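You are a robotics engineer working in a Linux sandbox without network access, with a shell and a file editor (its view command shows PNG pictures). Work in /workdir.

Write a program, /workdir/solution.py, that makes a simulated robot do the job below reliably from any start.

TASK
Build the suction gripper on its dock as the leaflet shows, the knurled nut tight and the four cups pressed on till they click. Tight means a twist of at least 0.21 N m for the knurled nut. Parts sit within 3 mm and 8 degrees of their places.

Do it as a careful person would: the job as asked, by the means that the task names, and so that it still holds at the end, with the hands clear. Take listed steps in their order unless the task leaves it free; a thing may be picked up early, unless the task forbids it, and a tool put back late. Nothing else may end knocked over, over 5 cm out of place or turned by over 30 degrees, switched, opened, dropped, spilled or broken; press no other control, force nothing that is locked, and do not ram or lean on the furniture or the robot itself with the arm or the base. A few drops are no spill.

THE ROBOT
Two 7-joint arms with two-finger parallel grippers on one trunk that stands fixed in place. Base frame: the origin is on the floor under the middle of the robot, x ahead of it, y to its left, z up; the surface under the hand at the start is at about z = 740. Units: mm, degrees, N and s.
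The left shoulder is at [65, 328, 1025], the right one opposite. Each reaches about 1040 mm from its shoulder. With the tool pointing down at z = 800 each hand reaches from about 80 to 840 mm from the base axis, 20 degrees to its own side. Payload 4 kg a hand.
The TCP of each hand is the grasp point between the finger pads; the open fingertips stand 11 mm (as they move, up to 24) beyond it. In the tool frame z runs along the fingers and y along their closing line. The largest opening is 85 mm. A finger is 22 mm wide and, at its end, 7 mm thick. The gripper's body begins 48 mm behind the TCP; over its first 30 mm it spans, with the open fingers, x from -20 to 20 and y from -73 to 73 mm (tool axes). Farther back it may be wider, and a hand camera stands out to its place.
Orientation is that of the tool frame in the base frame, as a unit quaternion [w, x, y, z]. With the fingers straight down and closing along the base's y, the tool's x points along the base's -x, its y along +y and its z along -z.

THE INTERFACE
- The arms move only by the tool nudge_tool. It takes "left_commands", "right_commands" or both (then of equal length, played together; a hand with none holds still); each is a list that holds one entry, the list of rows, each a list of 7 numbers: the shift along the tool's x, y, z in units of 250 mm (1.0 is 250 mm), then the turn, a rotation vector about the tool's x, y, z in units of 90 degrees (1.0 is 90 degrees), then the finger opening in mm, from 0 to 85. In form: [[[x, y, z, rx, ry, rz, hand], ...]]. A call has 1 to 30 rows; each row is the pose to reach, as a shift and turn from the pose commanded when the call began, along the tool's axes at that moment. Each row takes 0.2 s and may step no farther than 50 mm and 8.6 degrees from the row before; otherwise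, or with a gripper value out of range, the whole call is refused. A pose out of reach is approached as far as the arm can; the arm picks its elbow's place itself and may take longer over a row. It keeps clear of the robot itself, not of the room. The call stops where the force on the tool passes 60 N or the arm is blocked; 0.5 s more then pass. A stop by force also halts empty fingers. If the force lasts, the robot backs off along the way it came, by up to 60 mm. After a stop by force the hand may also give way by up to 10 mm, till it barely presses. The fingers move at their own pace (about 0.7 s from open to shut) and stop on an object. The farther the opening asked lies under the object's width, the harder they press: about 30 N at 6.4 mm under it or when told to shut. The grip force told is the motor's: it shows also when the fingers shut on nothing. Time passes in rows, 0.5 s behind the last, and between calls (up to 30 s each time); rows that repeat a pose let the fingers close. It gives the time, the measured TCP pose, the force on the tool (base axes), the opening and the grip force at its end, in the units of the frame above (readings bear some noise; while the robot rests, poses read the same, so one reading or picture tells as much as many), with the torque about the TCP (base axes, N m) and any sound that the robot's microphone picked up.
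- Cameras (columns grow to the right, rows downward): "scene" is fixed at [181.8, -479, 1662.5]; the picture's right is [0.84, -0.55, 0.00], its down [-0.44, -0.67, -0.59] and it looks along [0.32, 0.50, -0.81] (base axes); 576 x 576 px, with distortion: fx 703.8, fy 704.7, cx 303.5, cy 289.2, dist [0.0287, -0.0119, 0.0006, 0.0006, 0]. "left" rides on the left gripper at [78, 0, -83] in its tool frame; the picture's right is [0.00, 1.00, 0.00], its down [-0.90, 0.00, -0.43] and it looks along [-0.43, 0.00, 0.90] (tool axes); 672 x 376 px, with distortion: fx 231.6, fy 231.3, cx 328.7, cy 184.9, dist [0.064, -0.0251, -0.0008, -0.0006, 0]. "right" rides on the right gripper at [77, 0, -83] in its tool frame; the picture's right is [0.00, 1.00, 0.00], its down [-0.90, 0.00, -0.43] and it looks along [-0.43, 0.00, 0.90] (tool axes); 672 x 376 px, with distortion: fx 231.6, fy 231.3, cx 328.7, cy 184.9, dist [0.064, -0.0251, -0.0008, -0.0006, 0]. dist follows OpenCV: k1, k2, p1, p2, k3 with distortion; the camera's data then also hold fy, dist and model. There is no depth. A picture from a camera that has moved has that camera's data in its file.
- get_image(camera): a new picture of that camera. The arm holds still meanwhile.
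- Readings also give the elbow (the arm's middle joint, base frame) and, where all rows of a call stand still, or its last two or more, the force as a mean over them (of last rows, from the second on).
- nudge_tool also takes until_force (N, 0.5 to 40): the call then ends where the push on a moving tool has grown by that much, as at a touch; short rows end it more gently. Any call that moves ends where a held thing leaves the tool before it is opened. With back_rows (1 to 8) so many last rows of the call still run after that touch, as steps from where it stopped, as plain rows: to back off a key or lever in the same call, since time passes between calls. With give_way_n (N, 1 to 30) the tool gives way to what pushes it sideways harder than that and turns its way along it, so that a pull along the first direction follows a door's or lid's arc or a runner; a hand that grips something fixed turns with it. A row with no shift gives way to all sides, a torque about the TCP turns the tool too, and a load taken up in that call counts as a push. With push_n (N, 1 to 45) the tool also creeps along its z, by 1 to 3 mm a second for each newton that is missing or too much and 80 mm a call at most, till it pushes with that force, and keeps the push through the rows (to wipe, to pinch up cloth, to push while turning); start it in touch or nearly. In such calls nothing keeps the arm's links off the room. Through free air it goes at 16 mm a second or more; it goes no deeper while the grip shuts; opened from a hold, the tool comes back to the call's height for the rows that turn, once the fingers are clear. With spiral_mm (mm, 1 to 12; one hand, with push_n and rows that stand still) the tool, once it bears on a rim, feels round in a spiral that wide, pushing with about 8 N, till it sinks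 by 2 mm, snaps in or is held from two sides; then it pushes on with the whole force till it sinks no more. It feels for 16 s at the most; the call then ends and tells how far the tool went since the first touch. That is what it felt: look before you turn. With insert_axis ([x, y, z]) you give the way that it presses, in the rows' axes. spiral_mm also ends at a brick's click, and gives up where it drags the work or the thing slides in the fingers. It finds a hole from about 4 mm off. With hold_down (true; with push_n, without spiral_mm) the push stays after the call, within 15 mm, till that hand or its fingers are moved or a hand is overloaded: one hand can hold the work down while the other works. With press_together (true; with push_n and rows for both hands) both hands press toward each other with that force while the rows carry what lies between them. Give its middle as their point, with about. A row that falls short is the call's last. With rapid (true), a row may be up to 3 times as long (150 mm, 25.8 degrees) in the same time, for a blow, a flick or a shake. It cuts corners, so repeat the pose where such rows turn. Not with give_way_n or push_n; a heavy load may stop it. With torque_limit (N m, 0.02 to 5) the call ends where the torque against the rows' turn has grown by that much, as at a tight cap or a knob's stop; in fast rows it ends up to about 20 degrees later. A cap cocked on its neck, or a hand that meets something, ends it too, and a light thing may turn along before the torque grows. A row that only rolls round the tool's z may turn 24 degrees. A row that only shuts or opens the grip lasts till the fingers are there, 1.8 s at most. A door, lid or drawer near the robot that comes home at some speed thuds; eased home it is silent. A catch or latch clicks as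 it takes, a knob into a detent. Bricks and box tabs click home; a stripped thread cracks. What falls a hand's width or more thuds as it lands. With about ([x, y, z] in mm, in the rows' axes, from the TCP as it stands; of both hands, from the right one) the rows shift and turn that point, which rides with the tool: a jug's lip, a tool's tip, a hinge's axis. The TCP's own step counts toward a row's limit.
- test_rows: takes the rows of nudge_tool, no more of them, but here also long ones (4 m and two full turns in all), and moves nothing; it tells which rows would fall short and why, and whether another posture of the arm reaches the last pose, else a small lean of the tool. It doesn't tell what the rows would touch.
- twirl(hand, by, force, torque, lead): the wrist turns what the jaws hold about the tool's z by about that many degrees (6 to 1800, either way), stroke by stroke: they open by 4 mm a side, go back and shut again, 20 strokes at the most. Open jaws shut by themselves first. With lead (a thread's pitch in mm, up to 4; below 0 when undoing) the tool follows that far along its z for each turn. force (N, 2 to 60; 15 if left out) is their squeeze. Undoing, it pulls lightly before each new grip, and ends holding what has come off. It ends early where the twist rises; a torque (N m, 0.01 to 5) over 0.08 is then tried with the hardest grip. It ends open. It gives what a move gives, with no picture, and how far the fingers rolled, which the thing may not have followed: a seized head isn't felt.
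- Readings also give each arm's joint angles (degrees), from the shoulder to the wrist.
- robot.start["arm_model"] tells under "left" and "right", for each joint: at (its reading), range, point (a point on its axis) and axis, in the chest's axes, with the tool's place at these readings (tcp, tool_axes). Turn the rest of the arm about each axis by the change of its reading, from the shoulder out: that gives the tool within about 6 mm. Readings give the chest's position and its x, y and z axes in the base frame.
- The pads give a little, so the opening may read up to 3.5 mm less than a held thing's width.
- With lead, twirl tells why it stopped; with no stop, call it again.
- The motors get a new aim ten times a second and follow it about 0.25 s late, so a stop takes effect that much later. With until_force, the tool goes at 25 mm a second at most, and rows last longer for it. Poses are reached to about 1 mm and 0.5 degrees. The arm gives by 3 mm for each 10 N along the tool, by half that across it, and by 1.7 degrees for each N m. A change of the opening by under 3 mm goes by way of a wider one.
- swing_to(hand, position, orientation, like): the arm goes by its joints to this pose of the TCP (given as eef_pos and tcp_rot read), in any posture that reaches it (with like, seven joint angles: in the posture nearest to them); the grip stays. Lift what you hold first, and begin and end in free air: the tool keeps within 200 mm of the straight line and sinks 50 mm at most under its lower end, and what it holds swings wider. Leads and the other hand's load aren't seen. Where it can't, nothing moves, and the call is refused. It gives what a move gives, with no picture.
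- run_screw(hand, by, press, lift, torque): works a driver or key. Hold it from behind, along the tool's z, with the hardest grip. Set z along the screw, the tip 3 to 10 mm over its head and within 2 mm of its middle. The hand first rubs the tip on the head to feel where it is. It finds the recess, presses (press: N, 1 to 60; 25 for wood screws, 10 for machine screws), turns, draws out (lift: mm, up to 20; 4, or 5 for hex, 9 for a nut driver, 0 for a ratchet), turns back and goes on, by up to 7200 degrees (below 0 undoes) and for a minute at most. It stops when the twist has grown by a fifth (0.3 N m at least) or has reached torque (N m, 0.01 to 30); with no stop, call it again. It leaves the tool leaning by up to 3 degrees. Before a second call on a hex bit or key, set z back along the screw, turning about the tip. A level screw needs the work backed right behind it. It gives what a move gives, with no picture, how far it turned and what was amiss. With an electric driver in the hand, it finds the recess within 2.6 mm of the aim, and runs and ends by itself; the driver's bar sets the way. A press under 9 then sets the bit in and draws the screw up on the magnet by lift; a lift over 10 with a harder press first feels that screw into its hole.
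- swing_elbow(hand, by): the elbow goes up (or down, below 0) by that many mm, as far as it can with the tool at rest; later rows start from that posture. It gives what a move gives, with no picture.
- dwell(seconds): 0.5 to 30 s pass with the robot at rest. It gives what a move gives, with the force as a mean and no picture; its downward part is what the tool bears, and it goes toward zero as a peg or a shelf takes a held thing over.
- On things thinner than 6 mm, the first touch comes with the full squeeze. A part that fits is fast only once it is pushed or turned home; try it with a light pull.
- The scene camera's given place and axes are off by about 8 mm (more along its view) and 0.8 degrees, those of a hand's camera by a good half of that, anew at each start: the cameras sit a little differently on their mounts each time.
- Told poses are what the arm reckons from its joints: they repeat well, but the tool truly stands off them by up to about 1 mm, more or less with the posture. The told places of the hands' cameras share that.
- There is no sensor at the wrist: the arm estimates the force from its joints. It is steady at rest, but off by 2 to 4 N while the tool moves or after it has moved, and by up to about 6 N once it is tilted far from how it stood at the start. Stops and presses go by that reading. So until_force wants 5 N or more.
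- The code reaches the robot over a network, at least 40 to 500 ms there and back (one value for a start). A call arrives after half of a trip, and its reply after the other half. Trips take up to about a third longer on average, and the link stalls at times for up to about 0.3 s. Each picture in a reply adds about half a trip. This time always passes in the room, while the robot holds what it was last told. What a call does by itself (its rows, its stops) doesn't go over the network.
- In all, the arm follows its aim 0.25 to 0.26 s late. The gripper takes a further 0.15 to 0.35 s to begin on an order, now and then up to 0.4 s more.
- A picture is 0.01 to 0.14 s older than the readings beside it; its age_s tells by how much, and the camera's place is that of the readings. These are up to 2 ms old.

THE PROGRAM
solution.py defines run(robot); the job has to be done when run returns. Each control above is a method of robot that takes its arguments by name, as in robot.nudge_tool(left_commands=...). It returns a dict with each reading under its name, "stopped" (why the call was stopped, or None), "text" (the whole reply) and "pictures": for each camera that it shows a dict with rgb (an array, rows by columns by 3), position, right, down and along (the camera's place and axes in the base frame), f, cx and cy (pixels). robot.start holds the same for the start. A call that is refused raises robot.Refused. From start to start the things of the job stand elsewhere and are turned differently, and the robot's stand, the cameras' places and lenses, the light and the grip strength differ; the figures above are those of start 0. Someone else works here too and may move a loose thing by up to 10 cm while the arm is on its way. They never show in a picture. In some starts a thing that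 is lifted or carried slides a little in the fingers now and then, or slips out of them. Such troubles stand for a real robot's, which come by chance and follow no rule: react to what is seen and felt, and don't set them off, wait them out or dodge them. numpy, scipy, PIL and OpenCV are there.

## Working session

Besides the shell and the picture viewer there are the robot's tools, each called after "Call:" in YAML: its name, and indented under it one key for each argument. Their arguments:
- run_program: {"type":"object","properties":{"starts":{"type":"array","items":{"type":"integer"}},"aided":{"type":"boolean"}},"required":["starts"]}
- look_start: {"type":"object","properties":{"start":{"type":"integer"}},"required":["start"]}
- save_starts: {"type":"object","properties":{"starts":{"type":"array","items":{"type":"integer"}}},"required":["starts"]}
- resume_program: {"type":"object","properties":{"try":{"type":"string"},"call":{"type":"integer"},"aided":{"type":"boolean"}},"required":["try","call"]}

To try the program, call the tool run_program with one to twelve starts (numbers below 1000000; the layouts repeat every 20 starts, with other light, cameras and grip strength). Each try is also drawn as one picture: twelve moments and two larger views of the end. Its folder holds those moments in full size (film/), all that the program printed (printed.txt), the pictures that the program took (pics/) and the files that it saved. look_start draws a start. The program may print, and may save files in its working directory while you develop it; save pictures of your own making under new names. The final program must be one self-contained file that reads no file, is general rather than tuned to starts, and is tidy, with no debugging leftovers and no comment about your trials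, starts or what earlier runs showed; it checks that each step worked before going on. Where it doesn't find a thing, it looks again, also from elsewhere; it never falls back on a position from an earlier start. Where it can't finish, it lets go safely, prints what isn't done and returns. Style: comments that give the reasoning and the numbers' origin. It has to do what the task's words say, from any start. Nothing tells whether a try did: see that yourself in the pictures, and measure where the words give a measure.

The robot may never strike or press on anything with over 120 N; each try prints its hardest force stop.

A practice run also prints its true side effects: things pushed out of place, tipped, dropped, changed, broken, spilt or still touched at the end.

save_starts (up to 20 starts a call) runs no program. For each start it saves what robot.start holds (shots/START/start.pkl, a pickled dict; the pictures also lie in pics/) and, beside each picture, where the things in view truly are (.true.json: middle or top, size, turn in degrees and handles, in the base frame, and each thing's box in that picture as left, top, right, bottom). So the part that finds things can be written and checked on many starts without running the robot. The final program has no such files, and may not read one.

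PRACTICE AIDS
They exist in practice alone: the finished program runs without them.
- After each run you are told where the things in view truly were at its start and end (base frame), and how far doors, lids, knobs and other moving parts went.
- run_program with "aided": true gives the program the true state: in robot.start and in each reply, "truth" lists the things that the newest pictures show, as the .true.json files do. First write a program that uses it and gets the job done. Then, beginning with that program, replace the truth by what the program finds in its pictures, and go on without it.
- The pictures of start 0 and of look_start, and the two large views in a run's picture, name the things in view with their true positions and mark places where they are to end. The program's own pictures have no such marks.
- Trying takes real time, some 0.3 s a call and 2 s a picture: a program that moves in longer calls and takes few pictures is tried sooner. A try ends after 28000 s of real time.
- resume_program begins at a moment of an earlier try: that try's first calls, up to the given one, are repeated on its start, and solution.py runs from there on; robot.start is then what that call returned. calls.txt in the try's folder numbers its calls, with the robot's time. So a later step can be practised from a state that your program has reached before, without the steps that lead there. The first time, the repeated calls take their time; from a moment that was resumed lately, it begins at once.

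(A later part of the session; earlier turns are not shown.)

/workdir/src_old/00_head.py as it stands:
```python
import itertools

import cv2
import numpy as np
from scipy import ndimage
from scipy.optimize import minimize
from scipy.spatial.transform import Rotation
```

```bash
cd /workdir && ls && wc -l src/*.py dev/*.py && cat dev/build.sh && cat src/00_head.py src/10_geometry.py src/15_hand.py
```

```text
dev
pics
runs
shots
solution.py
src
src_old
start0
tmp
    10 src/00_head.py
   203 src/10_geometry.py
    29 src/15_hand.py
   199 src/20_view.py
    90 src/25_parts.py
   365 src/30_finding.py
   142 src/40_arm.py
   282 src/50_planning.py
   302 src/60_job.py
    93 dev/dbg.py
    55 dev/dims.py
    33 dev/dry.py
    11 dev/e1.py
     8 dev/e2.py
    14 dev/e3.py
    29 dev/e4.py
    49 dev/geo.py
    66 dev/lib0.py
    19 dev/mont.py
    13 dev/p1.py
    10 dev/p2.py
    15 dev/p3.py
    13 dev/p4.py
    28 dev/p5.py
    12 dev/p6.py
    12 dev/p7.py
     7 dev/p8.py
    15 dev/s1.py
     3 dev/show.py
    35 dev/t1.py
    38 dev/t2.py
    44 dev/t3.py
    37 dev/tools.py
  2281 total
#!/bin/bash
# build.sh [extra dev files]: concatenates src/*.py (and extras) into solution.py
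cd /workdir; python3 - "$@" <<'P'
import glob,sys
parts=[open(f).read().strip('\n') for f in sorted(glob.glob('src/*.py'))+sys.argv[1:]]
open('solution.py','w').write('\n\n\n'.join(parts)+'\n')
compile(open('solution.py').read(),'solution.py','exec')
P
import copy
import itertools
from collections import Counter, namedtuple
from functools import cache, cached_property

import cv2
import numpy as np
from scipy import ndimage
from scipy.spatial.transform import Rotation

# ---------------------------------------------------------------- geometry

X, Y, Z = np.eye(3)


def turn_by(vector):
    """The rotation by a vector in degrees."""
    return cv2.Rodrigues(np.radians(np.asarray(vector, float)))[0]


def turn(axis, degrees):
    return turn_by(degrees * axis)


def turn_between(a, b):
    """Rotation vector in degrees, in a's axes, that takes the axes a to the axes b."""
    return np.degrees(cv2.Rodrigues(a.T @ b)[0].ravel())


def norm(v):
    return float(np.linalg.norm(v))


def unit(v):
    v = np.asarray(v, float)
    return v / np.maximum(np.linalg.norm(v, axis=-1, keepdims=True), 1e-9)


def heading(v):
    return float(np.degrees(np.arctan2(v[1], v[0])))


def towards(degrees):
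    return np.array([np.cos(np.radians(degrees)), np.sin(np.radians(degrees)), 0.0])


def wrap(degrees, period=360.0):
    return (degrees + period / 2) % period - period / 2


def apart(a, b):
    """Distance in the table's plane."""
    return norm(np.subtract(a[:2], b[:2]))


def at_height(p, z):
    return np.array([p[0], p[1], z], float)


class Pose:
    """Place p and axes R (columns) of a frame."""

    def __init__(self, p, R=np.eye(3)):
        self.p, self.R = np.array(p, float), np.array(R, float)

    def __call__(self, points):
        return np.asarray(points, float) @ self.R.T + self.p

    def __mul__(self, other):
        return Pose(self(other.p), self.R @ other.R)

    def local(self, points):
        return (np.asarray(points, float) - self.p) @ self.R

    def inverse(self):
        return Pose(-self.p @ self.R, self.R.T)

    def shifted(self, by):
        return Pose(self.p + by, self.R)

    @property
    def axis(self):
        return self.R[:, 2]

    @property
    def yaw(self):
        return heading(self.R[:, 0])

    @property
    def tilt(self):
        return float(np.degrees(np.arccos(np.clip(self.R[2, 2], -1, 1))))


def segment_points(a, b, step):
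    a, b = np.asarray(a, float), np.asarray(b, float)
    n = max(1, int(norm(b - a) / step))
    return a + np.outer((np.arange(n) + 0.5) / n, b - a), np.tile(unit(b - a), (n, 1))


class Lathe:
    """A turned body about a line along z; outer and bore are lists of (z, radius)."""

    def __init__(self, outer, bore=(), at=(0, 0), hollow=False):
        self.outer, self.bore = np.array(outer, float), np.array(bore, float).reshape(-1, 2)
        self.at, self.hollow = at_height(at, 0), hollow

    def inside(self, points, grow=0.0):
        r = np.hypot(points[..., 0] - self.at[0], points[..., 1] - self.at[1])
        z = points[..., 2]
        found = (z > self.outer[0, 0] - grow) & (z < self.outer[-1, 0] + grow)
        found &= r < np.interp(z, *self.outer.T) + grow
        if len(self.bore):
            found &= r > np.interp(z, *self.bore.T, left=-99) - grow
        return found

    def rings(self, profile, step):
        for z, r in profile:
            a = np.linspace(0, 2 * np.pi, max(12, int(2 * np.pi * r / step)), endpoint=False)
            yield (self.at + np.c_[r * np.cos(a), r * np.sin(a), np.full_like(a, z)],
                   np.c_[-np.sin(a), np.cos(a), np.zeros_like(a)])

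    def edges(self, eye, step):
        """Points and tangents of the rims, and of the lines where the walls turn from the eye."""
        yield from self.rings(np.vstack([self.outer, self.bore]), step)
        eye = eye - self.at
        for (z0, r0), (z1, r1) in zip(self.outer, self.outer[1:]):
            if z1 - z0 > 1.5:
                c = (r0 + (r1 - r0) / (z1 - z0) * (eye[2] - z0)) / max(norm(eye[:2]), 1e-6)
                if abs(c) < 1:
                    for side in (-1, 1):
                        out = towards(heading(eye) + side * np.degrees(np.arccos(c)))
                        yield segment_points(self.at + r0 * out + z0 * Z, self.at + r1 * out + z1 * Z, step)

    def hulls(self):
        """Corner points of convex pieces that make up the body (its bore left out)."""
        rings = [p for p, _ in self.rings(self.outer, self.outer[:, 1].max() / 4)]
        return [np.vstack(pair) for pair in zip(rings, rings[1:])]

    def skin(self, step):
        """Points all over the outside."""
        ends = np.interp(self.outer[[0, -1], 0], *self.bore.T, left=0) if len(self.bore) else (0, 0)
        profile = np.vstack([(self.outer[0, 0], ends[0]), self.outer, (self.outer[-1, 0], ends[1])])
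        dense = [np.linspace(a, b, 1 + int(norm(b - a) / step), endpoint=False)
                 for a, b in zip(profile, profile[1:])]
        return np.vstack([points for points, _ in self.rings(np.vstack(dense), step)])


class Block:
    """A box between two corners."""

    def __init__(self, low, high, hollow=False):
        self.low, self.high, self.hollow = np.array(low, float), np.array(high, float), hollow
        self.corners = np.array(list(itertools.product(*zip(low, high))), float)

    def inside(self, points, grow=0.0):
        return np.all((points > self.low - grow) & (points < self.high + grow), axis=-1)

    def edges(self, eye, step):
        for a, b in itertools.combinations(self.corners, 2):
            if np.count_nonzero(a != b) == 1:
                yield segment_points(a, b, step)

    def hulls(self):
        return [self.corners]

    def skin(self, step):
        lines = [np.linspace(a, b, 2 + int((b - a) / step)) for a, b in zip(self.low, self.high)]
        points = np.stack(np.meshgrid(*lines), -1).reshape(-1, 3)
        return points[np.any((points == self.low) | (points == self.high), 1)]


class Solid:
    """A shape made of turned bodies and boxes, in its own frame. Hollow pieces are cut out of it."""

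    def __init__(self, *pieces):
        self.pieces = pieces
        filled = [piece for piece in pieces if not piece.hollow]
        self.hulls = [hull for piece in filled for hull in piece.hulls()]
        self.points = np.vstack(self.hulls)
        low, high = self.points.min(0), self.points.max(0)
        self.middle, self.height, self.span = (low + high) / 2, high[2], norm(high - low)
        self.skin = np.vstack([piece.skin(np.clip(self.span / 45, 3.5, 12)) for piece in filled])

    def inside(self, points, grow=0.0):
        found = np.zeros(points.shape[:-1], bool)
        for piece in self.pieces:
            if piece.hollow:
                found &= ~piece.inside(points, -grow)
            else:
                found |= piece.inside(points, grow)
        return found

    def hides(self, points, eye):
        """Which of the points the solid hides from the eye (all in the solid's frame)."""
        way = unit(eye - points)
        first = np.maximum(np.sum((self.middle - points) * way, 1) - self.span / 2, 0)
        steps = np.r_[0.5, 1.0, np.arange(1.6, self.span, max(1.5, self.span / 60))]
        along = first[:, None] + steps
        return self.inside(points[:, None] + along[..., None] * way[:, None], -0.12).any(1)

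    def visible_edges(self, eye, step):
        points, tangents = map(np.vstack, zip(*(e for piece in self.pieces for e in piece.edges(eye, step))))
        # A true edge has material on well under half of the ways round it.
        a = unit(np.cross(tangents, [0.31, 0.23, 0.92]))
        b = np.cross(tangents, a)
        angles = np.linspace(0, 2 * np.pi, 16, endpoint=False)[:, None, None]
        filled = self.inside(points + 0.3 * (np.cos(angles) * a + np.sin(angles) * b)).mean(0)
        keep = (filled > 0.05) & (filled < 0.9) & ~self.hides(points, eye)
        flat = np.abs(filled - 0.5) < 0.04
        if len(self.pieces) > 1:
            # Where two pieces lie flush there is no edge to see.
            keep &= ~(flat & (np.abs(tangents[:, 2]) < 0.01))
        return points[keep], tangents[keep]
# ---------------------------------------------------------------- the hand's shape

CAMERA = Pose((77, 0, -82.2), np.array([[0, -0.903, -0.4295], [1, 0, 0], [0, -0.4295, 0.903]]))


def fingertips(gap):
    """How far the tips stand beyond the TCP: 11 mm when open; they swing on 57.5 mm links."""
    return float(11 + np.sqrt(57.5 ** 2 - (min(gap, 85) / 2 - 5.5) ** 2) - 44)


def finger_boxes(gap):
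    """The two fingers from the tips back to the knuckles, as boxes in the tool's frame."""
    half, tip = gap / 2, fingertips(gap)
    boxes = []
    for wide, thick, back, front in ((11, 7.5, 38, 0), (9, 14, 38, 6), (19, 17, 62, 37), (15, 34, 80, 40)):
        boxes.append(((-wide, half, tip - back), (wide, half + thick, tip - front)))
        boxes.append(((-wide, -half - thick, tip - back), (wide, -half, tip - front)))
    return boxes


def hand_boxes(gap):
    """The whole hand: fingers, links, body, wrist, the box on its back and the two cameras."""
    near, far = max(56, gap / 2 + 20), max(68, gap / 2 + 32)
    return np.array(finger_boxes(gap) + [
        ((-15, gap / 2, -50), (15, near, -32)), ((-15, -near, -50), (15, -gap / 2, -32)),
        ((-20, -far, -104), (20, far, -48)), ((-38, -40, -190), (38, 40, -104)),
        ((-46, -46, -350), (46, 46, -190)), ((-57, -21, -122), (-29, 21, -84)),
        ((63, -25, -118), (92, 25, -84)), ((38, -25, -128), (101, 25, -98)),
        ((38, -46, -178), (85, 46, -135))], float)
```

```bash
cd /workdir && cat src/20_view.py src/25_parts.py
```

```text
# ---------------------------------------------------------------- pictures

EDGE_SLOPE = 10.0  # colour change per pixel that counts as half clear; the grain gives 2 to 5


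def told_pose(picture):
    u, _, vt = np.linalg.svd(np.array([picture[k] for k in ("right", "down", "along")], float).T)
    return Pose(picture["position"], u @ vt)


def tints(rgb):
    """Red over blue and green over both, as logarithms, which shadows leave as they are."""
    red, green, blue = np.moveaxis(np.log(cv2.GaussianBlur(np.float32(rgb), (0, 0), 1.0) + 4), -1, 0)
    return np.dstack([red - blue, green - (red + blue) / 2])


def ramp(value, zero, one):
    return np.clip((value - zero) / (one - zero), 0, 1)


class View:
    """One picture of a hand's camera. camera is its pose in the hand, tint the table's in that camera."""

    def __init__(self, picture, hand, gap, camera, tint):
        self.rgb = np.asarray(picture["rgb"])
        self.size = np.array(self.rgb.shape[1::-1])
        self.focal = np.array([picture["f"], picture.get("fy", picture["f"])], float)
        self.centre = np.array([picture["cx"], picture["cy"]], float)
        self.dist = np.array(picture.get("dist", np.zeros(5)), float)
        self.hand, self.gap = hand, gap
        self.smooth = cv2.GaussianBlur(np.float32(self.rgb), (0, 0), 0.7)
        self.adjust(camera, tint)

    def adjust(self, camera, tint):
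        self.camera = self.hand * camera
        boxes = hand_boxes(self.gap)[:10].tolist() + [((-20, -74, -75), (20, 74, -48))]
        self.hidden = grown(self.paint([self.hand(Block(*box).corners) for box in boxes]), 2)
        self.painted = {}
        self.ground = self.on_level(np.moveaxis(np.indices(self.size[::-1] // 4)[::-1], 0, -1) * 4 + 1.5, TABLE)
        # Against the green table, (warm, green) is (-0.74, 0) for the cups, (0.85, -0.39) for the
        # retainer, (0.78, -0.12) for the ring, (0.8, 0.08) for the filters, (0, -0.09) for anything grey.
        warm, green = np.moveaxis(tints(self.rgb) - np.float32(tint), -1, 0)
        hue, warmth = green / np.maximum(warm, 0.1), ramp(warm, 0.2, 0.55)
        plain = ramp(np.abs(warm), 0.25, 0.12)
        self.colours = {"blue": ramp(warm, -0.2, -0.5), "red": warmth * ramp(hue, -0.25, -0.35),
                        "orange": warmth * ramp(hue, -0.35, -0.25) * ramp(hue, -0.03, -0.09),
                        "bronze": warmth * ramp(hue, -0.11, -0.04),
                        "grey": plain * ramp(green, -0.02, -0.065),
                        "green": ramp(np.abs(warm), 0.15, 0.08) * ramp(green, -0.05, -0.02)}

    @property
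    def eye(self):
        return self.camera.p

    def pixels(self, points):
        """Pixels of points that are given in the camera's frame."""
        depth = np.maximum(points[..., 2], 1.0)
        x, y = points[..., 0] / depth, points[..., 1] / depth
        # The lens's formula folds back outside the picture, so it is held at the corners' value.
        r2 = np.minimum(x * x + y * y, 2.8)
        k1, k2, p1, p2, k3 = self.dist
        radial = 1 + r2 * (k1 + r2 * (k2 + r2 * k3))
        return np.stack([x * radial + 2 * p1 * x * y + p2 * (r2 + 2 * x * x),
                         y * radial + 2 * p2 * x * y + p1 * (r2 + 2 * y * y)], -1) * self.focal + self.centre

    def project(self, points):
        return self.pixels(self.camera.local(points))

    def on_level(self, uv, z):
        """Where the pixels' rays meet the height z."""
        uv = np.asarray(uv, float)
        xy = (uv - self.centre) / self.focal
        for _ in range(6):
            xy = xy + (uv - self.pixels(np.append(xy, np.ones_like(xy[..., :1]), -1) * 100)) / self.focal
        rays = np.append(xy, np.ones_like(xy[..., :1]), -1) @ self.camera.R.T
        return self.eye + rays * ((z - self.eye[2]) / np.minimum(rays[..., 2:], -0.02))

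    def holds(self, uv, margin=2):
        return np.all((uv >= margin) & (uv <= self.size - 1 - margin), axis=-1)

    def pixel_size(self, point):
        """Millimetres to a pixel there."""
        return max(self.camera.local(point)[2], 40) / self.focal[0]

    def paint(self, hulls, corner=(0, 0), size=None):
        """Convex pieces, each as the height of its top over the table, in the picture or a window of it."""
        image = np.zeros(tuple((self.size if size is None else size)[::-1]), np.uint8)
        uv = (np.clip(self.project(np.vstack(hulls)) - corner, -9000, 9000) * 16).astype(np.int32)
        outlines = np.split(uv, np.cumsum([len(hull) for hull in hulls])[:-1])
        tops = np.clip([hull[:, 2].max() - TABLE for hull in hulls], 1, 254)
        for i in np.argsort(tops):
            cv2.fillConvexPoly(image, cv2.convexHull(outlines[i]), int(tops[i]), shift=4)
        return image

    def cover(self, things):
        """For each pixel the height over the table up to which the things or the hand hide what is there."""
        cover = np.uint8(self.hidden) * 255
        for thing in things:
            if thing not in self.painted:
                self.painted[thing] = cv2.dilate(self.paint(thing.hulls), np.ones((3, 3), np.uint8))
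            cover = np.maximum(cover, self.painted[thing])
        return cover


def grown(mask, pixels):
    return cv2.dilate(np.uint8(mask), cv2.getStructuringElement(cv2.MORPH_ELLIPSE, (2 * pixels + 1,) * 2)) > 0


def window(image, corner, size, outside=0):
    return cv2.warpAffine(np.float32(image), np.float32([[1, 0, -corner[0]], [0, 1, -corner[1]]]),
                          (int(size[0]), int(size[1])), flags=cv2.INTER_NEAREST, borderValue=outside)


def sample(image, uv):
    """The image's values at pixels (rows by columns by 2), interpolated."""
    uv = np.clip(uv, -2000, 2000).astype(np.float32)
    return cv2.remap(image, uv[..., 0], uv[..., 1], cv2.INTER_LINEAR, borderMode=cv2.BORDER_REPLICATE)


# ---------------------------------------------------------------- fitting edges


def drawn_edges(view, solid, pose, cover):
    """Visible edge points of a solid (in its own frame), with their pixels and normals there."""
    step = max(0.8, 1.5 * view.pixel_size(pose(solid.middle)), solid.span / 110)
    points, tangents = solid.visible_edges(pose.local(view.eye), step)
    uv = view.project(pose(points))
    along = view.project(pose(points + 0.2 * tangents)) - uv
    keep = view.holds(uv, 4) & (view.camera.local(pose(points))[:, 2] > 20)
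    keep &= np.linalg.norm(along, axis=1) > 0.03 / step
    column, row = np.round(uv[keep]).astype(int).T
    keep[keep] = cover[row, column] < np.clip(pose(points[keep])[:, 2] - TABLE + 2, 1, 255)
    return points[keep], uv[keep], unit(along[keep] @ [[0, 1], [-1, 0]])


def nearest_edges(view, uv, normals, reach):
    """For each point the likeliest edge along its normal: how far off in pixels, and how clear."""
    t = np.arange(-np.ceil(reach) - 1, np.ceil(reach) + 1.1, 0.5)
    profile = sample(view.smooth, uv[:, None] + t[:, None] * normals[:, None])
    slope = np.linalg.norm(profile[:, 2:] - profile[:, :-2], axis=2)
    before, here, after = slope[:, :-2], slope[:, 1:-1], slope[:, 2:]
    clear = here ** 2 / (here ** 2 + EDGE_SLOPE ** 2) * ((here >= before) & (here > after))
    best = np.argmax(clear * np.exp(-0.5 * (1.5 * t[2:-2] / reach) ** 2), 1)
    pick = np.arange(len(uv)), best
    bend = np.minimum(before[pick] - 2 * here[pick] + after[pick], -1e-3)
    return t[2:-2][best] + np.clip(0.25 * (before[pick] - after[pick]) / bend, -0.3, 0.3), clear[pick]


def likeliest(targets, candidates):
    """Of the candidates for x (see fit_edges), the one that lays the drawn edges on the steepest slopes."""
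    scores = np.zeros(len(candidates))
    for view, solid, place, cover in targets:
        points, _, normals = drawn_edges(view, solid, place(0 * candidates[0]), cover)
        if len(points):
            uv = np.array([view.project(place(x)(points)) for x in candidates])
            slopes = np.linalg.norm(sample(view.smooth, uv + 1.3 * normals) - sample(view.smooth, uv - 1.3 * normals), axis=2)
            scores += np.sum(slopes ** 2 / (slopes ** 2 + (2 * EDGE_SLOPE) ** 2), 1)
    return candidates[np.argmax(scores)]


def grid(*axes):
    return np.array(list(itertools.product(*axes)), float)


def fit_edges(targets, spread, reaches=(3, 2, 1.5, 1), mount=None, start=None):
    """Fits the edges of solids to those in the pictures, searching so many pixels round by round.

    A target is (view, solid, place, cover): place(x) is the solid's pose, cover what may hide it.
    mount(x), if given, is the camera's pose in the hand. x is expected within spread of start, or of 0.
    Returns x and the share of the drawn edges that the pictures bear out.
    """
    spread = np.asarray(spread, float)
    x = start = np.zeros(len(spread)) if start is None else start

    def camera(view, x):
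        return view.hand * mount(x) if mount else view.camera

    def misses(x):
        return np.concatenate([np.sum((view.pixels(camera(view, x).local(place(x)(points))) - goal) * normals, 1)
                               for view, place, points, goal, normals, _ in marks])

    for reach in reaches:
        marks = []
        for view, solid, place, cover in targets:
            view.camera = camera(view, x)
            points, uv, normals = drawn_edges(view, solid, place(x), cover)
            if len(points) >= 8:
                off, clear = nearest_edges(view, uv, normals, reach)
                marks.append((view, place, points, uv + off[:, None] * normals, normals, clear))
        if not marks:
            return x, 0.0
        clear, miss = np.concatenate([mark[-1] for mark in marks]), misses(x)
        slopes = np.stack([misses(x + step) - miss for step in np.diag(spread / 100)], 1) * 100 / spread
        for _ in range(6):
            weight = clear / (1 + (miss / (0.35 * reach)) ** 2)
            step = np.linalg.solve((slopes.T * weight) @ slopes + np.diag(1 / spread ** 2),
                                   (slopes.T * weight) @ miss + (x - start) / spread ** 2)
            x, miss = x - step, miss - slopes @ step
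    return x, float(np.mean(clear * (np.abs(miss) < 0.8)))
# ---------------------------------------------------------------- the things, measured in close pictures

TABLE = 740.0
PORTS = [52.0 * towards(a) for a in (0, 90, 180, 270)]


def cross_arms(half_width, inner, outer, height):
    return [Block((inner, -half_width, 0), (outer, half_width, height)),
            Block((-outer, -half_width, 0), (-inner, half_width, height)),
            Block((-half_width, inner, 0), (half_width, outer, height)),
            Block((-half_width, -outer, 0), (half_width, -inner, height))]


SHAPES = {
    "dock": Solid(Block((-55, -55, 0), (55, 55, 10)), Lathe([(10, 38), (22, 38)]),
                  Lathe([(22, 16), (86, 16), (88, 14)]), Block((-9.2, -9.2, 88), (9.2, 9.2, 100)),
                  Lathe([(100, 4.7), (162, 4.7)])),
    "board": Solid(Block((-135.5, -88, 0), (135.5, 88, 14)),
                   *[Lathe([(14, 2.5), (22, 2.5)], at=(x, 60.5)) for x in (-99, -33, 33, 99)],
                   *[Lathe([(2, 8.6), (14, 8.6)], at=(x, -4), hollow=True) for x in (-99, -33, 33, 99)]),
    "leaflet": Solid(Block((0, -215, 0), (2, 215, 305))),
    "sleeve": Solid(Lathe([(0, 25), (46, 25)], [(0, 16.6), (46, 16.6)])),
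    "ring": Solid(Lathe([(0, 27), (18.7, 27)], [(0, 16.7), (17.5, 16.7), (18.7, 18)])),
    "manifold": Solid(Lathe([(0, 21), (32, 21)]), *cross_arms(10.5, 15, 41, 31.4),
                      *[Lathe([(0, 15.2), (32, 15.2)], [(5, 8.7), (30, 8.7), (32, 10.6)], at) for at in PORTS],
                      Block((-9.7, -9.7, -1), (9.7, 9.7, 32), hollow=True)),
    "filter": Solid(Lathe([(0, 8), (18, 8)])),
    "stem": Solid(Lathe([(0, 7.9), (8, 7.9), (8, 11.6), (16, 11.6), (16, 7), (38, 7), (38, 4.5), (48, 4.5),
                         (50, 3)], [(0, 2.3), (50, 2.3)])),
    "retainer": Solid(Lathe([(0, 14.1), (17.5, 14.1)], [(0, 5.7), (17.5, 5.7)]), *cross_arms(7.9, 10, 42, 5),
                      *[Lathe([(0, 14.5), (5, 14.5)], [(0, 8.3), (5, 8.3)], at) for at in PORTS]),
    "nut": Solid(Lathe([(0, 15.5), (14.6, 15.5)], [(0, 5.3), (14.6, 5.3)])),
    "cup": Solid(Lathe([(0, 10.6), (14, 10.6), (17, 18), (21, 12.5), (24.8, 18.2), (29, 12.5), (35.5, 20.5)],
                       [(0, 4.2), (30.5, 4.2), (35.5, 20)])),
}

# Colour, how many there are, and the tilts at which one can rest: those of its outline's straight sides.
Look = namedtuple("Look", "colour count tilts")
LOOKS = {
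    "board": Look("grey", 1, (0,)), "dock": Look("grey", 1, (0,)), "leaflet": Look("grey", 1, (34,)),
    "sleeve": Look("grey", 1, (0, 90)), "ring": Look("orange", 1, (0, 90)), "manifold": Look("grey", 1, (0,)),
    "filter": Look("bronze", 4, (0, 90)), "stem": Look("grey", 4, (0, 102.5)), "retainer": Look("red", 1, (0,)),
    "nut": Look("grey", 1, (0, 90)), "cup": Look("blue", 4, (0, 66.5, 82.3, 180)),
}
ROUND = ("sleeve", "ring", "filter", "stem", "nut", "cup")
SHINY = ("stem", "nut")
EITHER_WAY_UP = ("sleeve", "ring", "filter", "nut")

# The leaflet's steps in their order: the part, its port (None: the dock's middle), the height of its foot
# over the table once it is home, and the height of what it has to find (the rod's tip, a port, a barb).
Step = namedtuple("Step", "kind port seat entry")
STEPS = [Step("sleeve", None, 22, 162), Step("ring", None, 68, 162), Step("manifold", None, 88, 162),
         *[Step("filter", port, 93, 120) for port in range(4)],
         *[Step("stem", port, 112, 120) for port in range(4)],
         Step("retainer", None, 128, 162), Step("nut", None, 145.7, 162),
         *[Step("cup", port, 150, 162) for port in range(4)]]


def seat_of(step, dock, twist):
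    """Where a step's part belongs; twist is the manifold's turn on the dock's square, in degrees."""
    return dock * Pose(0 * Z, turn(Z, twist)) * Pose(at_height(0 * Z if step.port is None else PORTS[step.port],
                                                               step.seat))


class Thing:
    """A thing at a pose. Its own frame has the origin in the middle of its foot and z up when it stands."""

    def __init__(self, kind, pose):
        self.kind, self.pose, self.solid, self.colour = kind, pose, SHAPES[kind], LOOKS[kind].colour
        self.middle = pose(self.solid.middle)
        self.hulls = [pose(hull) for hull in self.solid.hulls]
        self.points = np.vstack(self.hulls)
        self.foot, self.top = self.points[:, 2].min(), self.points[:, 2].max()
        self.stands = pose.tilt < 20
        self.lies = 20 <= pose.tilt < 160
        self.yaw = heading(pose.axis) if self.lies else pose.yaw
        self.filled, self.merit = None, 0.0  # how well the pictures bore it out: see Room.refine

    @cached_property
    def skin(self):
        return self.pose(self.solid.skin)


def resting(solid, middle, R, level):
    """The pose with these axes in which the solid rests on the level with its middle over the point."""
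    return Pose(at_height(middle[:2] - (R @ solid.middle)[:2], level - (solid.points @ R[2]).min()), R)


def tipped(yaw, tilt):
    return turn(Z, yaw) @ turn(Y, tilt)
```

```bash
cd /workdir && cat src/30_finding.py
```

```text
# ---------------------------------------------------------------- finding things

# What is looked for together, in this order, and the least patch (mm2) that is worth explaining: a third or
# so of the smallest outline. Large things come first, since they stand behind or under the small ones.
FIXTURES = [(("board",), 15000), (("leaflet",), 9000), (("dock", "manifold"), 3000)]
PARTS = [(("manifold",), 3000), (("retainer",), 500), (("ring",), 400), (("cup",), 350), (("filter",), 80),
         (("sleeve", "nut", "stem"), 150)]


def postures(kind):
    """The (yaw, tilt) that are tried for a kind of thing."""
    for tilt in LOOKS[kind].tilts:
        if kind in ROUND:
            yaws = [0] if tilt % 180 == 0 else range(0, 180 if kind in EITHER_WAY_UP else 360, 15)
        else:
            yaws = {"board": range(0, 360, 6), "leaflet": range(-45, 46, 3)}.get(kind, range(0, 90, 9))
        yield from ((yaw, tilt) for yaw in yaws)


def stencil(view, thing):
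    """A window round the thing's outline: its corner, the pixels of its colour, and a band outside."""
    uv = np.clip(view.project(thing.points), -150, view.size + 150)
    corner = np.floor(uv.min(0)).astype(int) - 6
    size = np.ceil(uv.max(0)).astype(int) + 7 - corner
    heights = view.paint(thing.hulls, corner, size)
    inside = heights > 0
    band = grown(inside, 5) & ~grown(inside, 2)
    if thing.kind in SHINY and thing.stands:
        # Upright walls of bright metal mirror the table; only the faces on top show grey.
        inside &= heights == view.paint([hull[hull[:, 2] > hull[:, 2].max() - 0.5] for hull in thing.hulls],
                                        corner, size)
    return corner, inside, band


def best_views(views, thing, most=3):
    """The nearest views that have the thing's middle in sight."""
    def sees(view):
        uv = view.project(thing.middle if thing.kind != "leaflet" else thing.pose.p)
        return view.holds(uv, 3) and view.camera.local(thing.middle)[2] > 30 and \
            not view.hidden[int(uv[1]), int(uv[0])]
    return sorted(filter(sees, views), key=lambda view: norm(view.eye - thing.middle))[:most]


class Room:
    """What is known of the table and of the things on it."""

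    CELL, CORNER, CELLS = 5.0, np.array([100.0, -1000.0]), (220, 400)

    def __init__(self):
        self.things, self.inland = [], None
        self.mounted, self.twist = {}, 0.0

    def one(self, kind):
        return next((thing for thing in self.things if thing.kind == kind), None)

    def others(self, *things):
        return [thing for thing in self.things if thing not in things]

    def replace(self, old, new):
        self.things = self.others(old) + ([new] if new else [])
        return new

    def loose(self):
        return [thing for thing in self.others(*self.mounted.values()) if thing.kind in ZONES]

    def seat(self, step):
        return seat_of(step, self.one("dock").pose, self.twist)

    def mount(self, step):
        self.mounted[step] = self.replace(self.mounted.get(step), Thing(step.kind, self.seat(step)))

    def map_table(self, views):
        """The table is the hull of the largest green patch; each cell holds its distance from the edge."""
        cells = np.moveaxis(np.indices(self.CELLS), 0, -1) * self.CELL + self.CORNER
        points = np.dstack([cells, np.full(self.CELLS, TABLE)])
        green, seen = np.zeros((2, *self.CELLS))
        for view in views:
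            uv = view.project(points)
            sees = view.holds(uv) & (sample(np.float32(view.hidden), uv) == 0)
            green, seen = green + sees * sample(view.colours["green"], uv), seen + sees
        # Averaged over 45 mm, the floor's grain drops out, and the edge comes to lie about 1 cm inside.
        labels, _ = ndimage.label(ndimage.uniform_filter(green / np.maximum(seen, 1), 9) > 0.75)
        table = np.zeros(self.CELLS, np.uint8)
        largest = np.uint8(labels == 1 + np.argmax(np.bincount(labels.ravel())[1:]))
        cv2.fillConvexPoly(table, cv2.convexHull(cv2.findNonZero(largest)), 1)
        self.inland = ndimage.distance_transform_edt(table) * self.CELL

    def fence_off_leaflet(self):
        """Takes the ground under the leaflet and its stand, 260 mm deep, out of the table."""
        leaflet = self.one("leaflet")
        cells = np.moveaxis(np.indices(self.CELLS), 0, -1) * self.CELL + self.CORNER - leaflet.pose.p[:2]
        x, y = np.moveaxis(cells @ turn(Z, leaflet.yaw)[:2, :2], -1, 0)
        self.inland = np.minimum(self.inland, np.hypot(np.maximum(np.abs(x - 130) - 130, 0),
                                                       np.maximum(np.abs(y) - 215, 0)))

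    def from_edge(self, points):
        cells = (np.asarray(points)[..., :2] - self.CORNER) / self.CELL
        row, column = np.moveaxis(np.clip(np.round(cells), 0, np.subtract(self.CELLS, 1)).astype(int), -1, 0)
        return self.inland[row, column]

    def level(self, point):
        """The height of what a part with its middle over the point stands on."""
        for kind, height in (("board", 14), ("dock", 22), ("dock", 10)):
            base = self.one(kind)
            if base and base.solid.inside(at_height(base.pose.local(point), height - 0.5)):
                return TABLE + height
        return TABLE + (14 if self.one("board") and self.one("board").solid.pieces[0].inside(
            at_height(self.one("board").pose.local(point), 1)) else 0)

    def evidence(self, view, colour, others):
        """How much each pixel has the colour, and whether it tells: known things of that colour do not."""
        tells = ~grown(view.cover([thing for thing in others if thing.colour == colour]) > 0, 1)
        if colour == "grey":
            tells &= cv2.resize(np.uint8(self.from_edge(view.ground) > 0), tuple(view.size.tolist())) > 0
        return view.colours[colour], tells

    def outline(self, views, thing, others):
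        """How well the thing's colour fills its outline and ends there: 1 at best, None if it is hidden."""
        scores, weights = [], []
        for view in views:
            corner, inside, band = stencil(view, thing)
            colour, tells = self.evidence(view, thing.colour, others)
            tells = tells & (view.cover(others) <= max(thing.middle[2] - TABLE, 15))
            colour, tells = window(colour, corner, inside.shape[::-1]), window(tells, corner, inside.shape[::-1]) > 0
            if (inside & tells).sum() > (0.02 if thing.kind == "leaflet" else 0.35) * inside.sum():
                scores.append(colour[inside & tells].mean() - colour[band & tells].sum() / band.sum())
                weights.append((inside & tells).mean() / norm(view.eye - thing.middle) ** 2)
        return float(np.average(scores, weights=weights)) if scores else None

    def refine(self, views, thing, others, reaches=(4, 2.5, 1.5, 1)):
        """Fits a thing that rests on something to the pictures. Its merit stays 0 unless they bear it out."""
        views, solid = best_views(views, thing), thing.solid
        turns = thing.lies or thing.kind not in ROUND
        rocks = thing.lies and thing.kind == "stem"

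        def place(x):
            R = tipped(thing.yaw + x[2], thing.pose.tilt + x[3])
            return resting(solid, thing.middle[:2] + x[:2], R, thing.foot)

        x, edges = fit_edges([(view, solid, place, view.cover(others)) for view in views],
                             [5, 5, 8 if turns else 1e-3, 4 if rocks else 1e-3], reaches)
        thing = Thing(thing.kind, place(x))
        thing.filled = self.outline(views, thing, others)
        # A true thing fills 0.5 to 0.95 of its outline and shows 0.3 to 0.8 of its edges.
        if thing.filled is not None and thing.filled > 0.4 and edges > 0.15:
            thing.merit = thing.filled + edges
        return thing

    def slide(self, view, gain, band_gain, kind, R, uv, level, reach):
        """Slides a thing's outline from the pixel uv to where it takes in most of its colour."""
        solid = SHAPES[kind]
        height = resting(solid, np.zeros(2), R, level)(solid.middle)[2]
        anchor = (R @ solid.middle) * (kind == "leaflet")
        for _ in range(1 if np.max(reach) < 25 else 2):
            at = view.on_level(uv, level if kind == "leaflet" else height) + anchor
            corner, inside, band = stencil(view, Thing(kind, resting(solid, at, R, level)))
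            size = np.array(inside.shape[::-1]) + 2 * reach
            gains = sum(cv2.matchTemplate(window(image, corner - reach, size), np.float32(mask), cv2.TM_CCORR)
                        for image, mask in ((gain, inside), (band_gain, band)))
            _, best, _, shift = cv2.minMaxLoc(gains)
            uv, reach = uv + shift - reach, np.array([12, 12])
        at = view.on_level(uv, level if kind == "leaflet" else height) + anchor
        return best, Thing(kind, resting(solid, at, R, level))

    def explain(self, views, view, patch, kinds, others):
        """The thing that best accounts for a patch of colour in one of the views, or None."""
        colour, tells = self.evidence(view, LOOKS[kinds[0]].colour, others)
        tells = tells & (view.cover(others) <= 25)
        gain, band_gain = (np.where(patch, 2, 1) * colour - 1) * tells, -colour * tells
        pixels = np.argwhere(patch)[:, ::-1]
        uv, reach = (pixels.min(0) + pixels.max(0)) / 2, np.ptp(pixels, axis=0) // 2 + 3
        tried = []
        for kind in kinds:
            for yaw, tilt in postures(kind):
                for level in sorted({TABLE} | {self.level(p) for p in view.on_level(pixels[::40], TABLE + 20)
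                                               if kind in ROUND}):
                    score, thing = self.slide(view, gain, band_gain, kind, tipped(yaw, tilt), uv, level, reach)
                    if kind not in ROUND or any(self.level(thing.middle + off) == level
                                                for off in (0 * X, 4 * X, -4 * X, 4 * Y, -4 * Y)):
                        tried.append((score, (kind, tilt, level), thing))
        tried.sort(key=lambda entry: -entry[0])
        matches, counts = [], Counter()
        for score, posture, thing in tried:
            counts[posture] += 1
            if score > max(0.5 * tried[0][0], 0) and counts[posture] <= 2 and len(matches) < 8:
                matches.append(self.refine(views, thing, others))
        return best_of(thing for thing in matches if thing.kind == "leaflet" or self.from_edge(thing.middle) > 8)

    def patches(self, view, colour, least_area):
        """The patches of a colour that no known thing accounts for, with their angle off the plumb line."""
        amount, tells = self.evidence(view, colour, self.things)
        tells &= view.cover(self.things) <= 25
        count, labels, stats, middles = cv2.connectedComponentsWithStats(np.uint8((amount > 0.5) & tells))
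        for i in range(1, count):
            point = view.on_level(middles[i], TABLE + 15)
            slant = np.degrees(np.arctan2(apart(point, view.eye), view.eye[2] - point[2]))
            if stats[i, 4] * view.pixel_size(point) ** 2 > least_area and slant < 58 and self.from_edge(point) > 0:
                patch = labels == i
                cut = (grown(patch, 3) & view.hidden).any() or not view.holds(np.argwhere(patch)[:, ::-1], 1).all()
                yield slant + 30 * cut, view, patch

    def discover(self, views, kinds, least_area):
        """Adds the things of these kinds (all of one colour) that the views show and that are not known yet."""
        colour = LOOKS[kinds[0]].colour
        patches = [patch for view in views for patch in self.patches(view, colour, least_area)]
        for _, view, patch in sorted(patches, key=lambda entry: entry[0]):
            # Things that touch make one patch; what is left of it is explained in turn.
            for _ in range(4):
                patch = patch & self.evidence(view, colour, self.things)[1]
                core = np.argwhere(cv2.erode(np.uint8(patch), np.ones((3, 3), np.uint8)))
                if not len(core) or patch.sum() * view.pixel_size(view.on_level(core[0, ::-1], TABLE + 15)) ** 2 < least_area:
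                    break
                thing = self.explain(views, view, patch, kinds, self.things)
                if not thing:
                    break
                self.things.append(thing)
        for kind in kinds:
            while self.missing(kind) < 0:
                self.replace(min((thing for thing in self.others(*self.mounted.values()) if thing.kind == kind),
                                 key=lambda thing: thing.merit), None)

    def missing(self, kind):
        return LOOKS[kind].count - sum(thing.kind == kind for thing in self.things)

    def discover_missing(self, views, groups=PARTS):
        for kinds, least_area in groups:
            if any(self.missing(kind) for kind in kinds):
                self.discover(views, kinds, least_area)
                if kinds == ("leaflet",) and self.one("leaflet"):
                    self.fence_off_leaflet()

    def update(self, view, part=None):
        """Brings the loose parts up to date with a close picture; the one it was taken of is judged afresh."""
        for thing in sorted(self.loose(), key=lambda thing: thing is part):
            others = self.others(thing)
            if apart(thing.middle, view.eye) > 1.1 * (view.eye[2] - TABLE) + 60 or not best_views([view], thing):
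                continue
            fitted = self.refine([view], thing, others, (6, 4, 2.5, 1.5, 1))
            if thing is part and fitted.filled is not None:
                amount, tells = self.evidence(view, thing.colour, others)
                patch = (amount > 0.5) & tells & grown(view.paint(thing.hulls), 12) & (view.cover(others) <= 25)
                fresh = self.explain([view], view, patch, (thing.kind,), others) if patch.sum() > 20 else None
                self.replace(thing, best_of([fitted, fresh]))
            elif fitted.merit > max(0.85, thing.merit - 0.15):
                self.replace(thing, fitted)
            elif fitted.filled is not None and fitted.filled < 0.15:
                self.replace(thing, None)
        self.discover_missing([view])

    def refit_gripper(self, view, step, in_front):
        """Fits the dock with all that is on it to a close picture. Returns the step's seat as seen there."""
        dock, spot = self.one("dock"), self.seat(step._replace(seat=step.entry)).p

        def dock_at(x):
            # It may also seem to lean a little about the spot that matters, if the camera is a little off.
            return Pose(spot + x[:3], turn_by((x[5], x[6], x[3]))) * dock.pose.shifted(-spot)

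        def target(thing, place):
            return view, thing.solid, place, view.cover(self.others(thing) + in_front)

        targets = {None: target(dock, dock_at)}
        for done, thing in self.mounted.items():
            targets[done] = target(thing, lambda x, done=done: seat_of(done, dock_at(x), self.twist + x[4]))
        start = np.zeros(7)
        if len(self.mounted) < 3:
            start = likeliest(targets.values(), grid(*[np.arange(-6, 6.1, 1.0)] * 2, *[[0]] * 5))
        elif step.kind in ("filter", "stem", "retainer"):
            start = likeliest(targets.values(), grid(*[np.arange(-2, 2.1, 1.0)] * 2, [0], [0], np.arange(-6, 6.1), [0], [0]))
        x, support = fit_edges(targets.values(), [1.5, 1.5, 0.7, 0.5, 2, 0.2, 0.2], (3, 2, 1.5, 1, 1), start=start)
        if support < 0.2:
            return None
        self.twist += x[4]
        self.replace(dock, Thing("dock", Pose(dock.pose.p + [x[0], x[1], 0], turn(Z, dock.yaw + x[3]))))
        for done in self.mounted:
            self.mount(done)
        seat = seat_of(step, dock_at(x), self.twist)
        # The manifold and the stems have play of their own, up to 0.8 mm.
        host = STEPS[2] if step.kind in ("filter", "stem") else STEPS[7 + step.port] if step.kind == "cup" else None
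        if host:
            _, solid, _, cover = targets[host]
            pose = seat_of(host, dock_at(x), self.twist)
            off, _ = fit_edges([(view, solid, lambda x: pose.shifted([x[0], x[1], 0]), cover)], [0.4, 0.4], (2, 1.5, 1))
            seat = seat.shifted([off[0], off[1], 0])
        return seat


def best_of(things):
    return max((thing for thing in things if thing and thing.merit), key=lambda thing: thing.merit, default=None)


# ---------------------------------------------------------------- where the hand's camera truly sits


class Pads:
    """The edges of the open finger pads that their camera sees against a brighter ground."""

    middle, span = np.zeros(3), 100.0

    def __init__(self, gap):
        lines = []
        for y in (gap / 2, -gap / 2):
            out = np.sign(y) * Y
            lines += [segment_points((-5, y, 11), (5, y, 11), 0.5), segment_points((-11, y, -25), (-11, y, 4), 1),
                      segment_points((11, y, -26.1) + 2.5 * out, (11, y, -26.1) + 6 * out, 0.4),
                      segment_points((9.5, y, 10.1) + 0.7 * out, (9.5, y, 10.1) + 5 * out, 0.4)]
        self.edges = tuple(map(np.vstack, zip(*lines)))
        self.inner = self.edges[0][np.abs(self.edges[0][:, 1]) == gap / 2]

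    def visible_edges(self, eye, step):
        return self.edges


def pad_picture(views):
    """The brightest of the views' pixels: only the hand stays dark in it."""
    view = copy.copy(views[0])
    view.smooth = np.max([other.smooth for other in views], 0)
    return view


def pad_target(view):
    return view, Pads(view.gap), lambda x: view.hand, np.zeros_like(view.hidden, np.uint8)


def camera_from_pads(views, camera):
    """The camera's place in the hand, from where the pads stand in its pictures."""
    view = pad_picture(views)
    inner = Pads(view.gap).inner
    # The told place is off by about 5 mm; the search goes to over three times that.
    steps = np.arange(-17, 17.1, 1.0)
    shifts = np.stack(np.meshgrid(steps, steps, steps), -1).reshape(-1, 1, 3)
    inner, bright = inner[::4], np.log(view.smooth.mean(2) + 4)
    inward = -np.sign(inner[:, 1:2]) * Y
    rises = np.concatenate([
        np.clip(sample(bright, view.pixels(camera.local(inner + inward - some)))
                - sample(bright, view.pixels(camera.local(inner - inward - some))), -0.5, 0.5).sum(1)
        for some in np.array_split(shifts, 4)])
    camera = camera.shifted(shifts[np.argmax(rises), 0])
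    x, support = fit_edges([pad_target(view)], [3, 3, 3], (4, 3, 2, 1.5, 1), lambda x: camera.shifted(x))
    return camera.shifted(x)


def camera_from_things(views, camera, room):
    """Refines the camera's pose in the hand till the pads and the large things fit in all its views at once."""
    things = [thing for thing in map(room.one, ("board", "dock")) if thing]
    targets = [pad_target(pad_picture(views))]
    for i, thing in enumerate(things):
        def place(x, k=7 + 3 * i, pose=thing.pose):
            return Pose(pose.p + [x[k], x[k + 1], x[6]], turn(Z, x[k + 2]) @ pose.R)

        targets += [(view, thing.solid, place, view.cover(room.others(thing))) for view in best_views(views, thing, 4)]

    def mount(x):
        return camera * Pose(x[:3], turn_by(x[3:6]))

    # The camera's shift and turn, the table's height, and each thing's place and turn.
    spread = [2, 2, 2, 0.6, 0.6, 0.6, 1.5] + [5, 5, 2] * len(things)
    return mount(fit_edges(targets, spread, (4, 3, 2, 1.5, 1, 1), mount)[0])


def table_tint(views):
    """Most of what lies before the robot is bare table, and that is the greenest of it."""
    found = np.vstack([tints(view.rgb)[1::4, 1::4][(np.abs(view.ground[..., 0] - 575) < 175)
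                                                   & (np.abs(view.ground[..., 1]) < 400) & ~view.hidden[1::4, 1::4]]
                       for view in views])
    return np.median(found[found[:, 1] > np.percentile(found[:, 1], 30)], 0)
```

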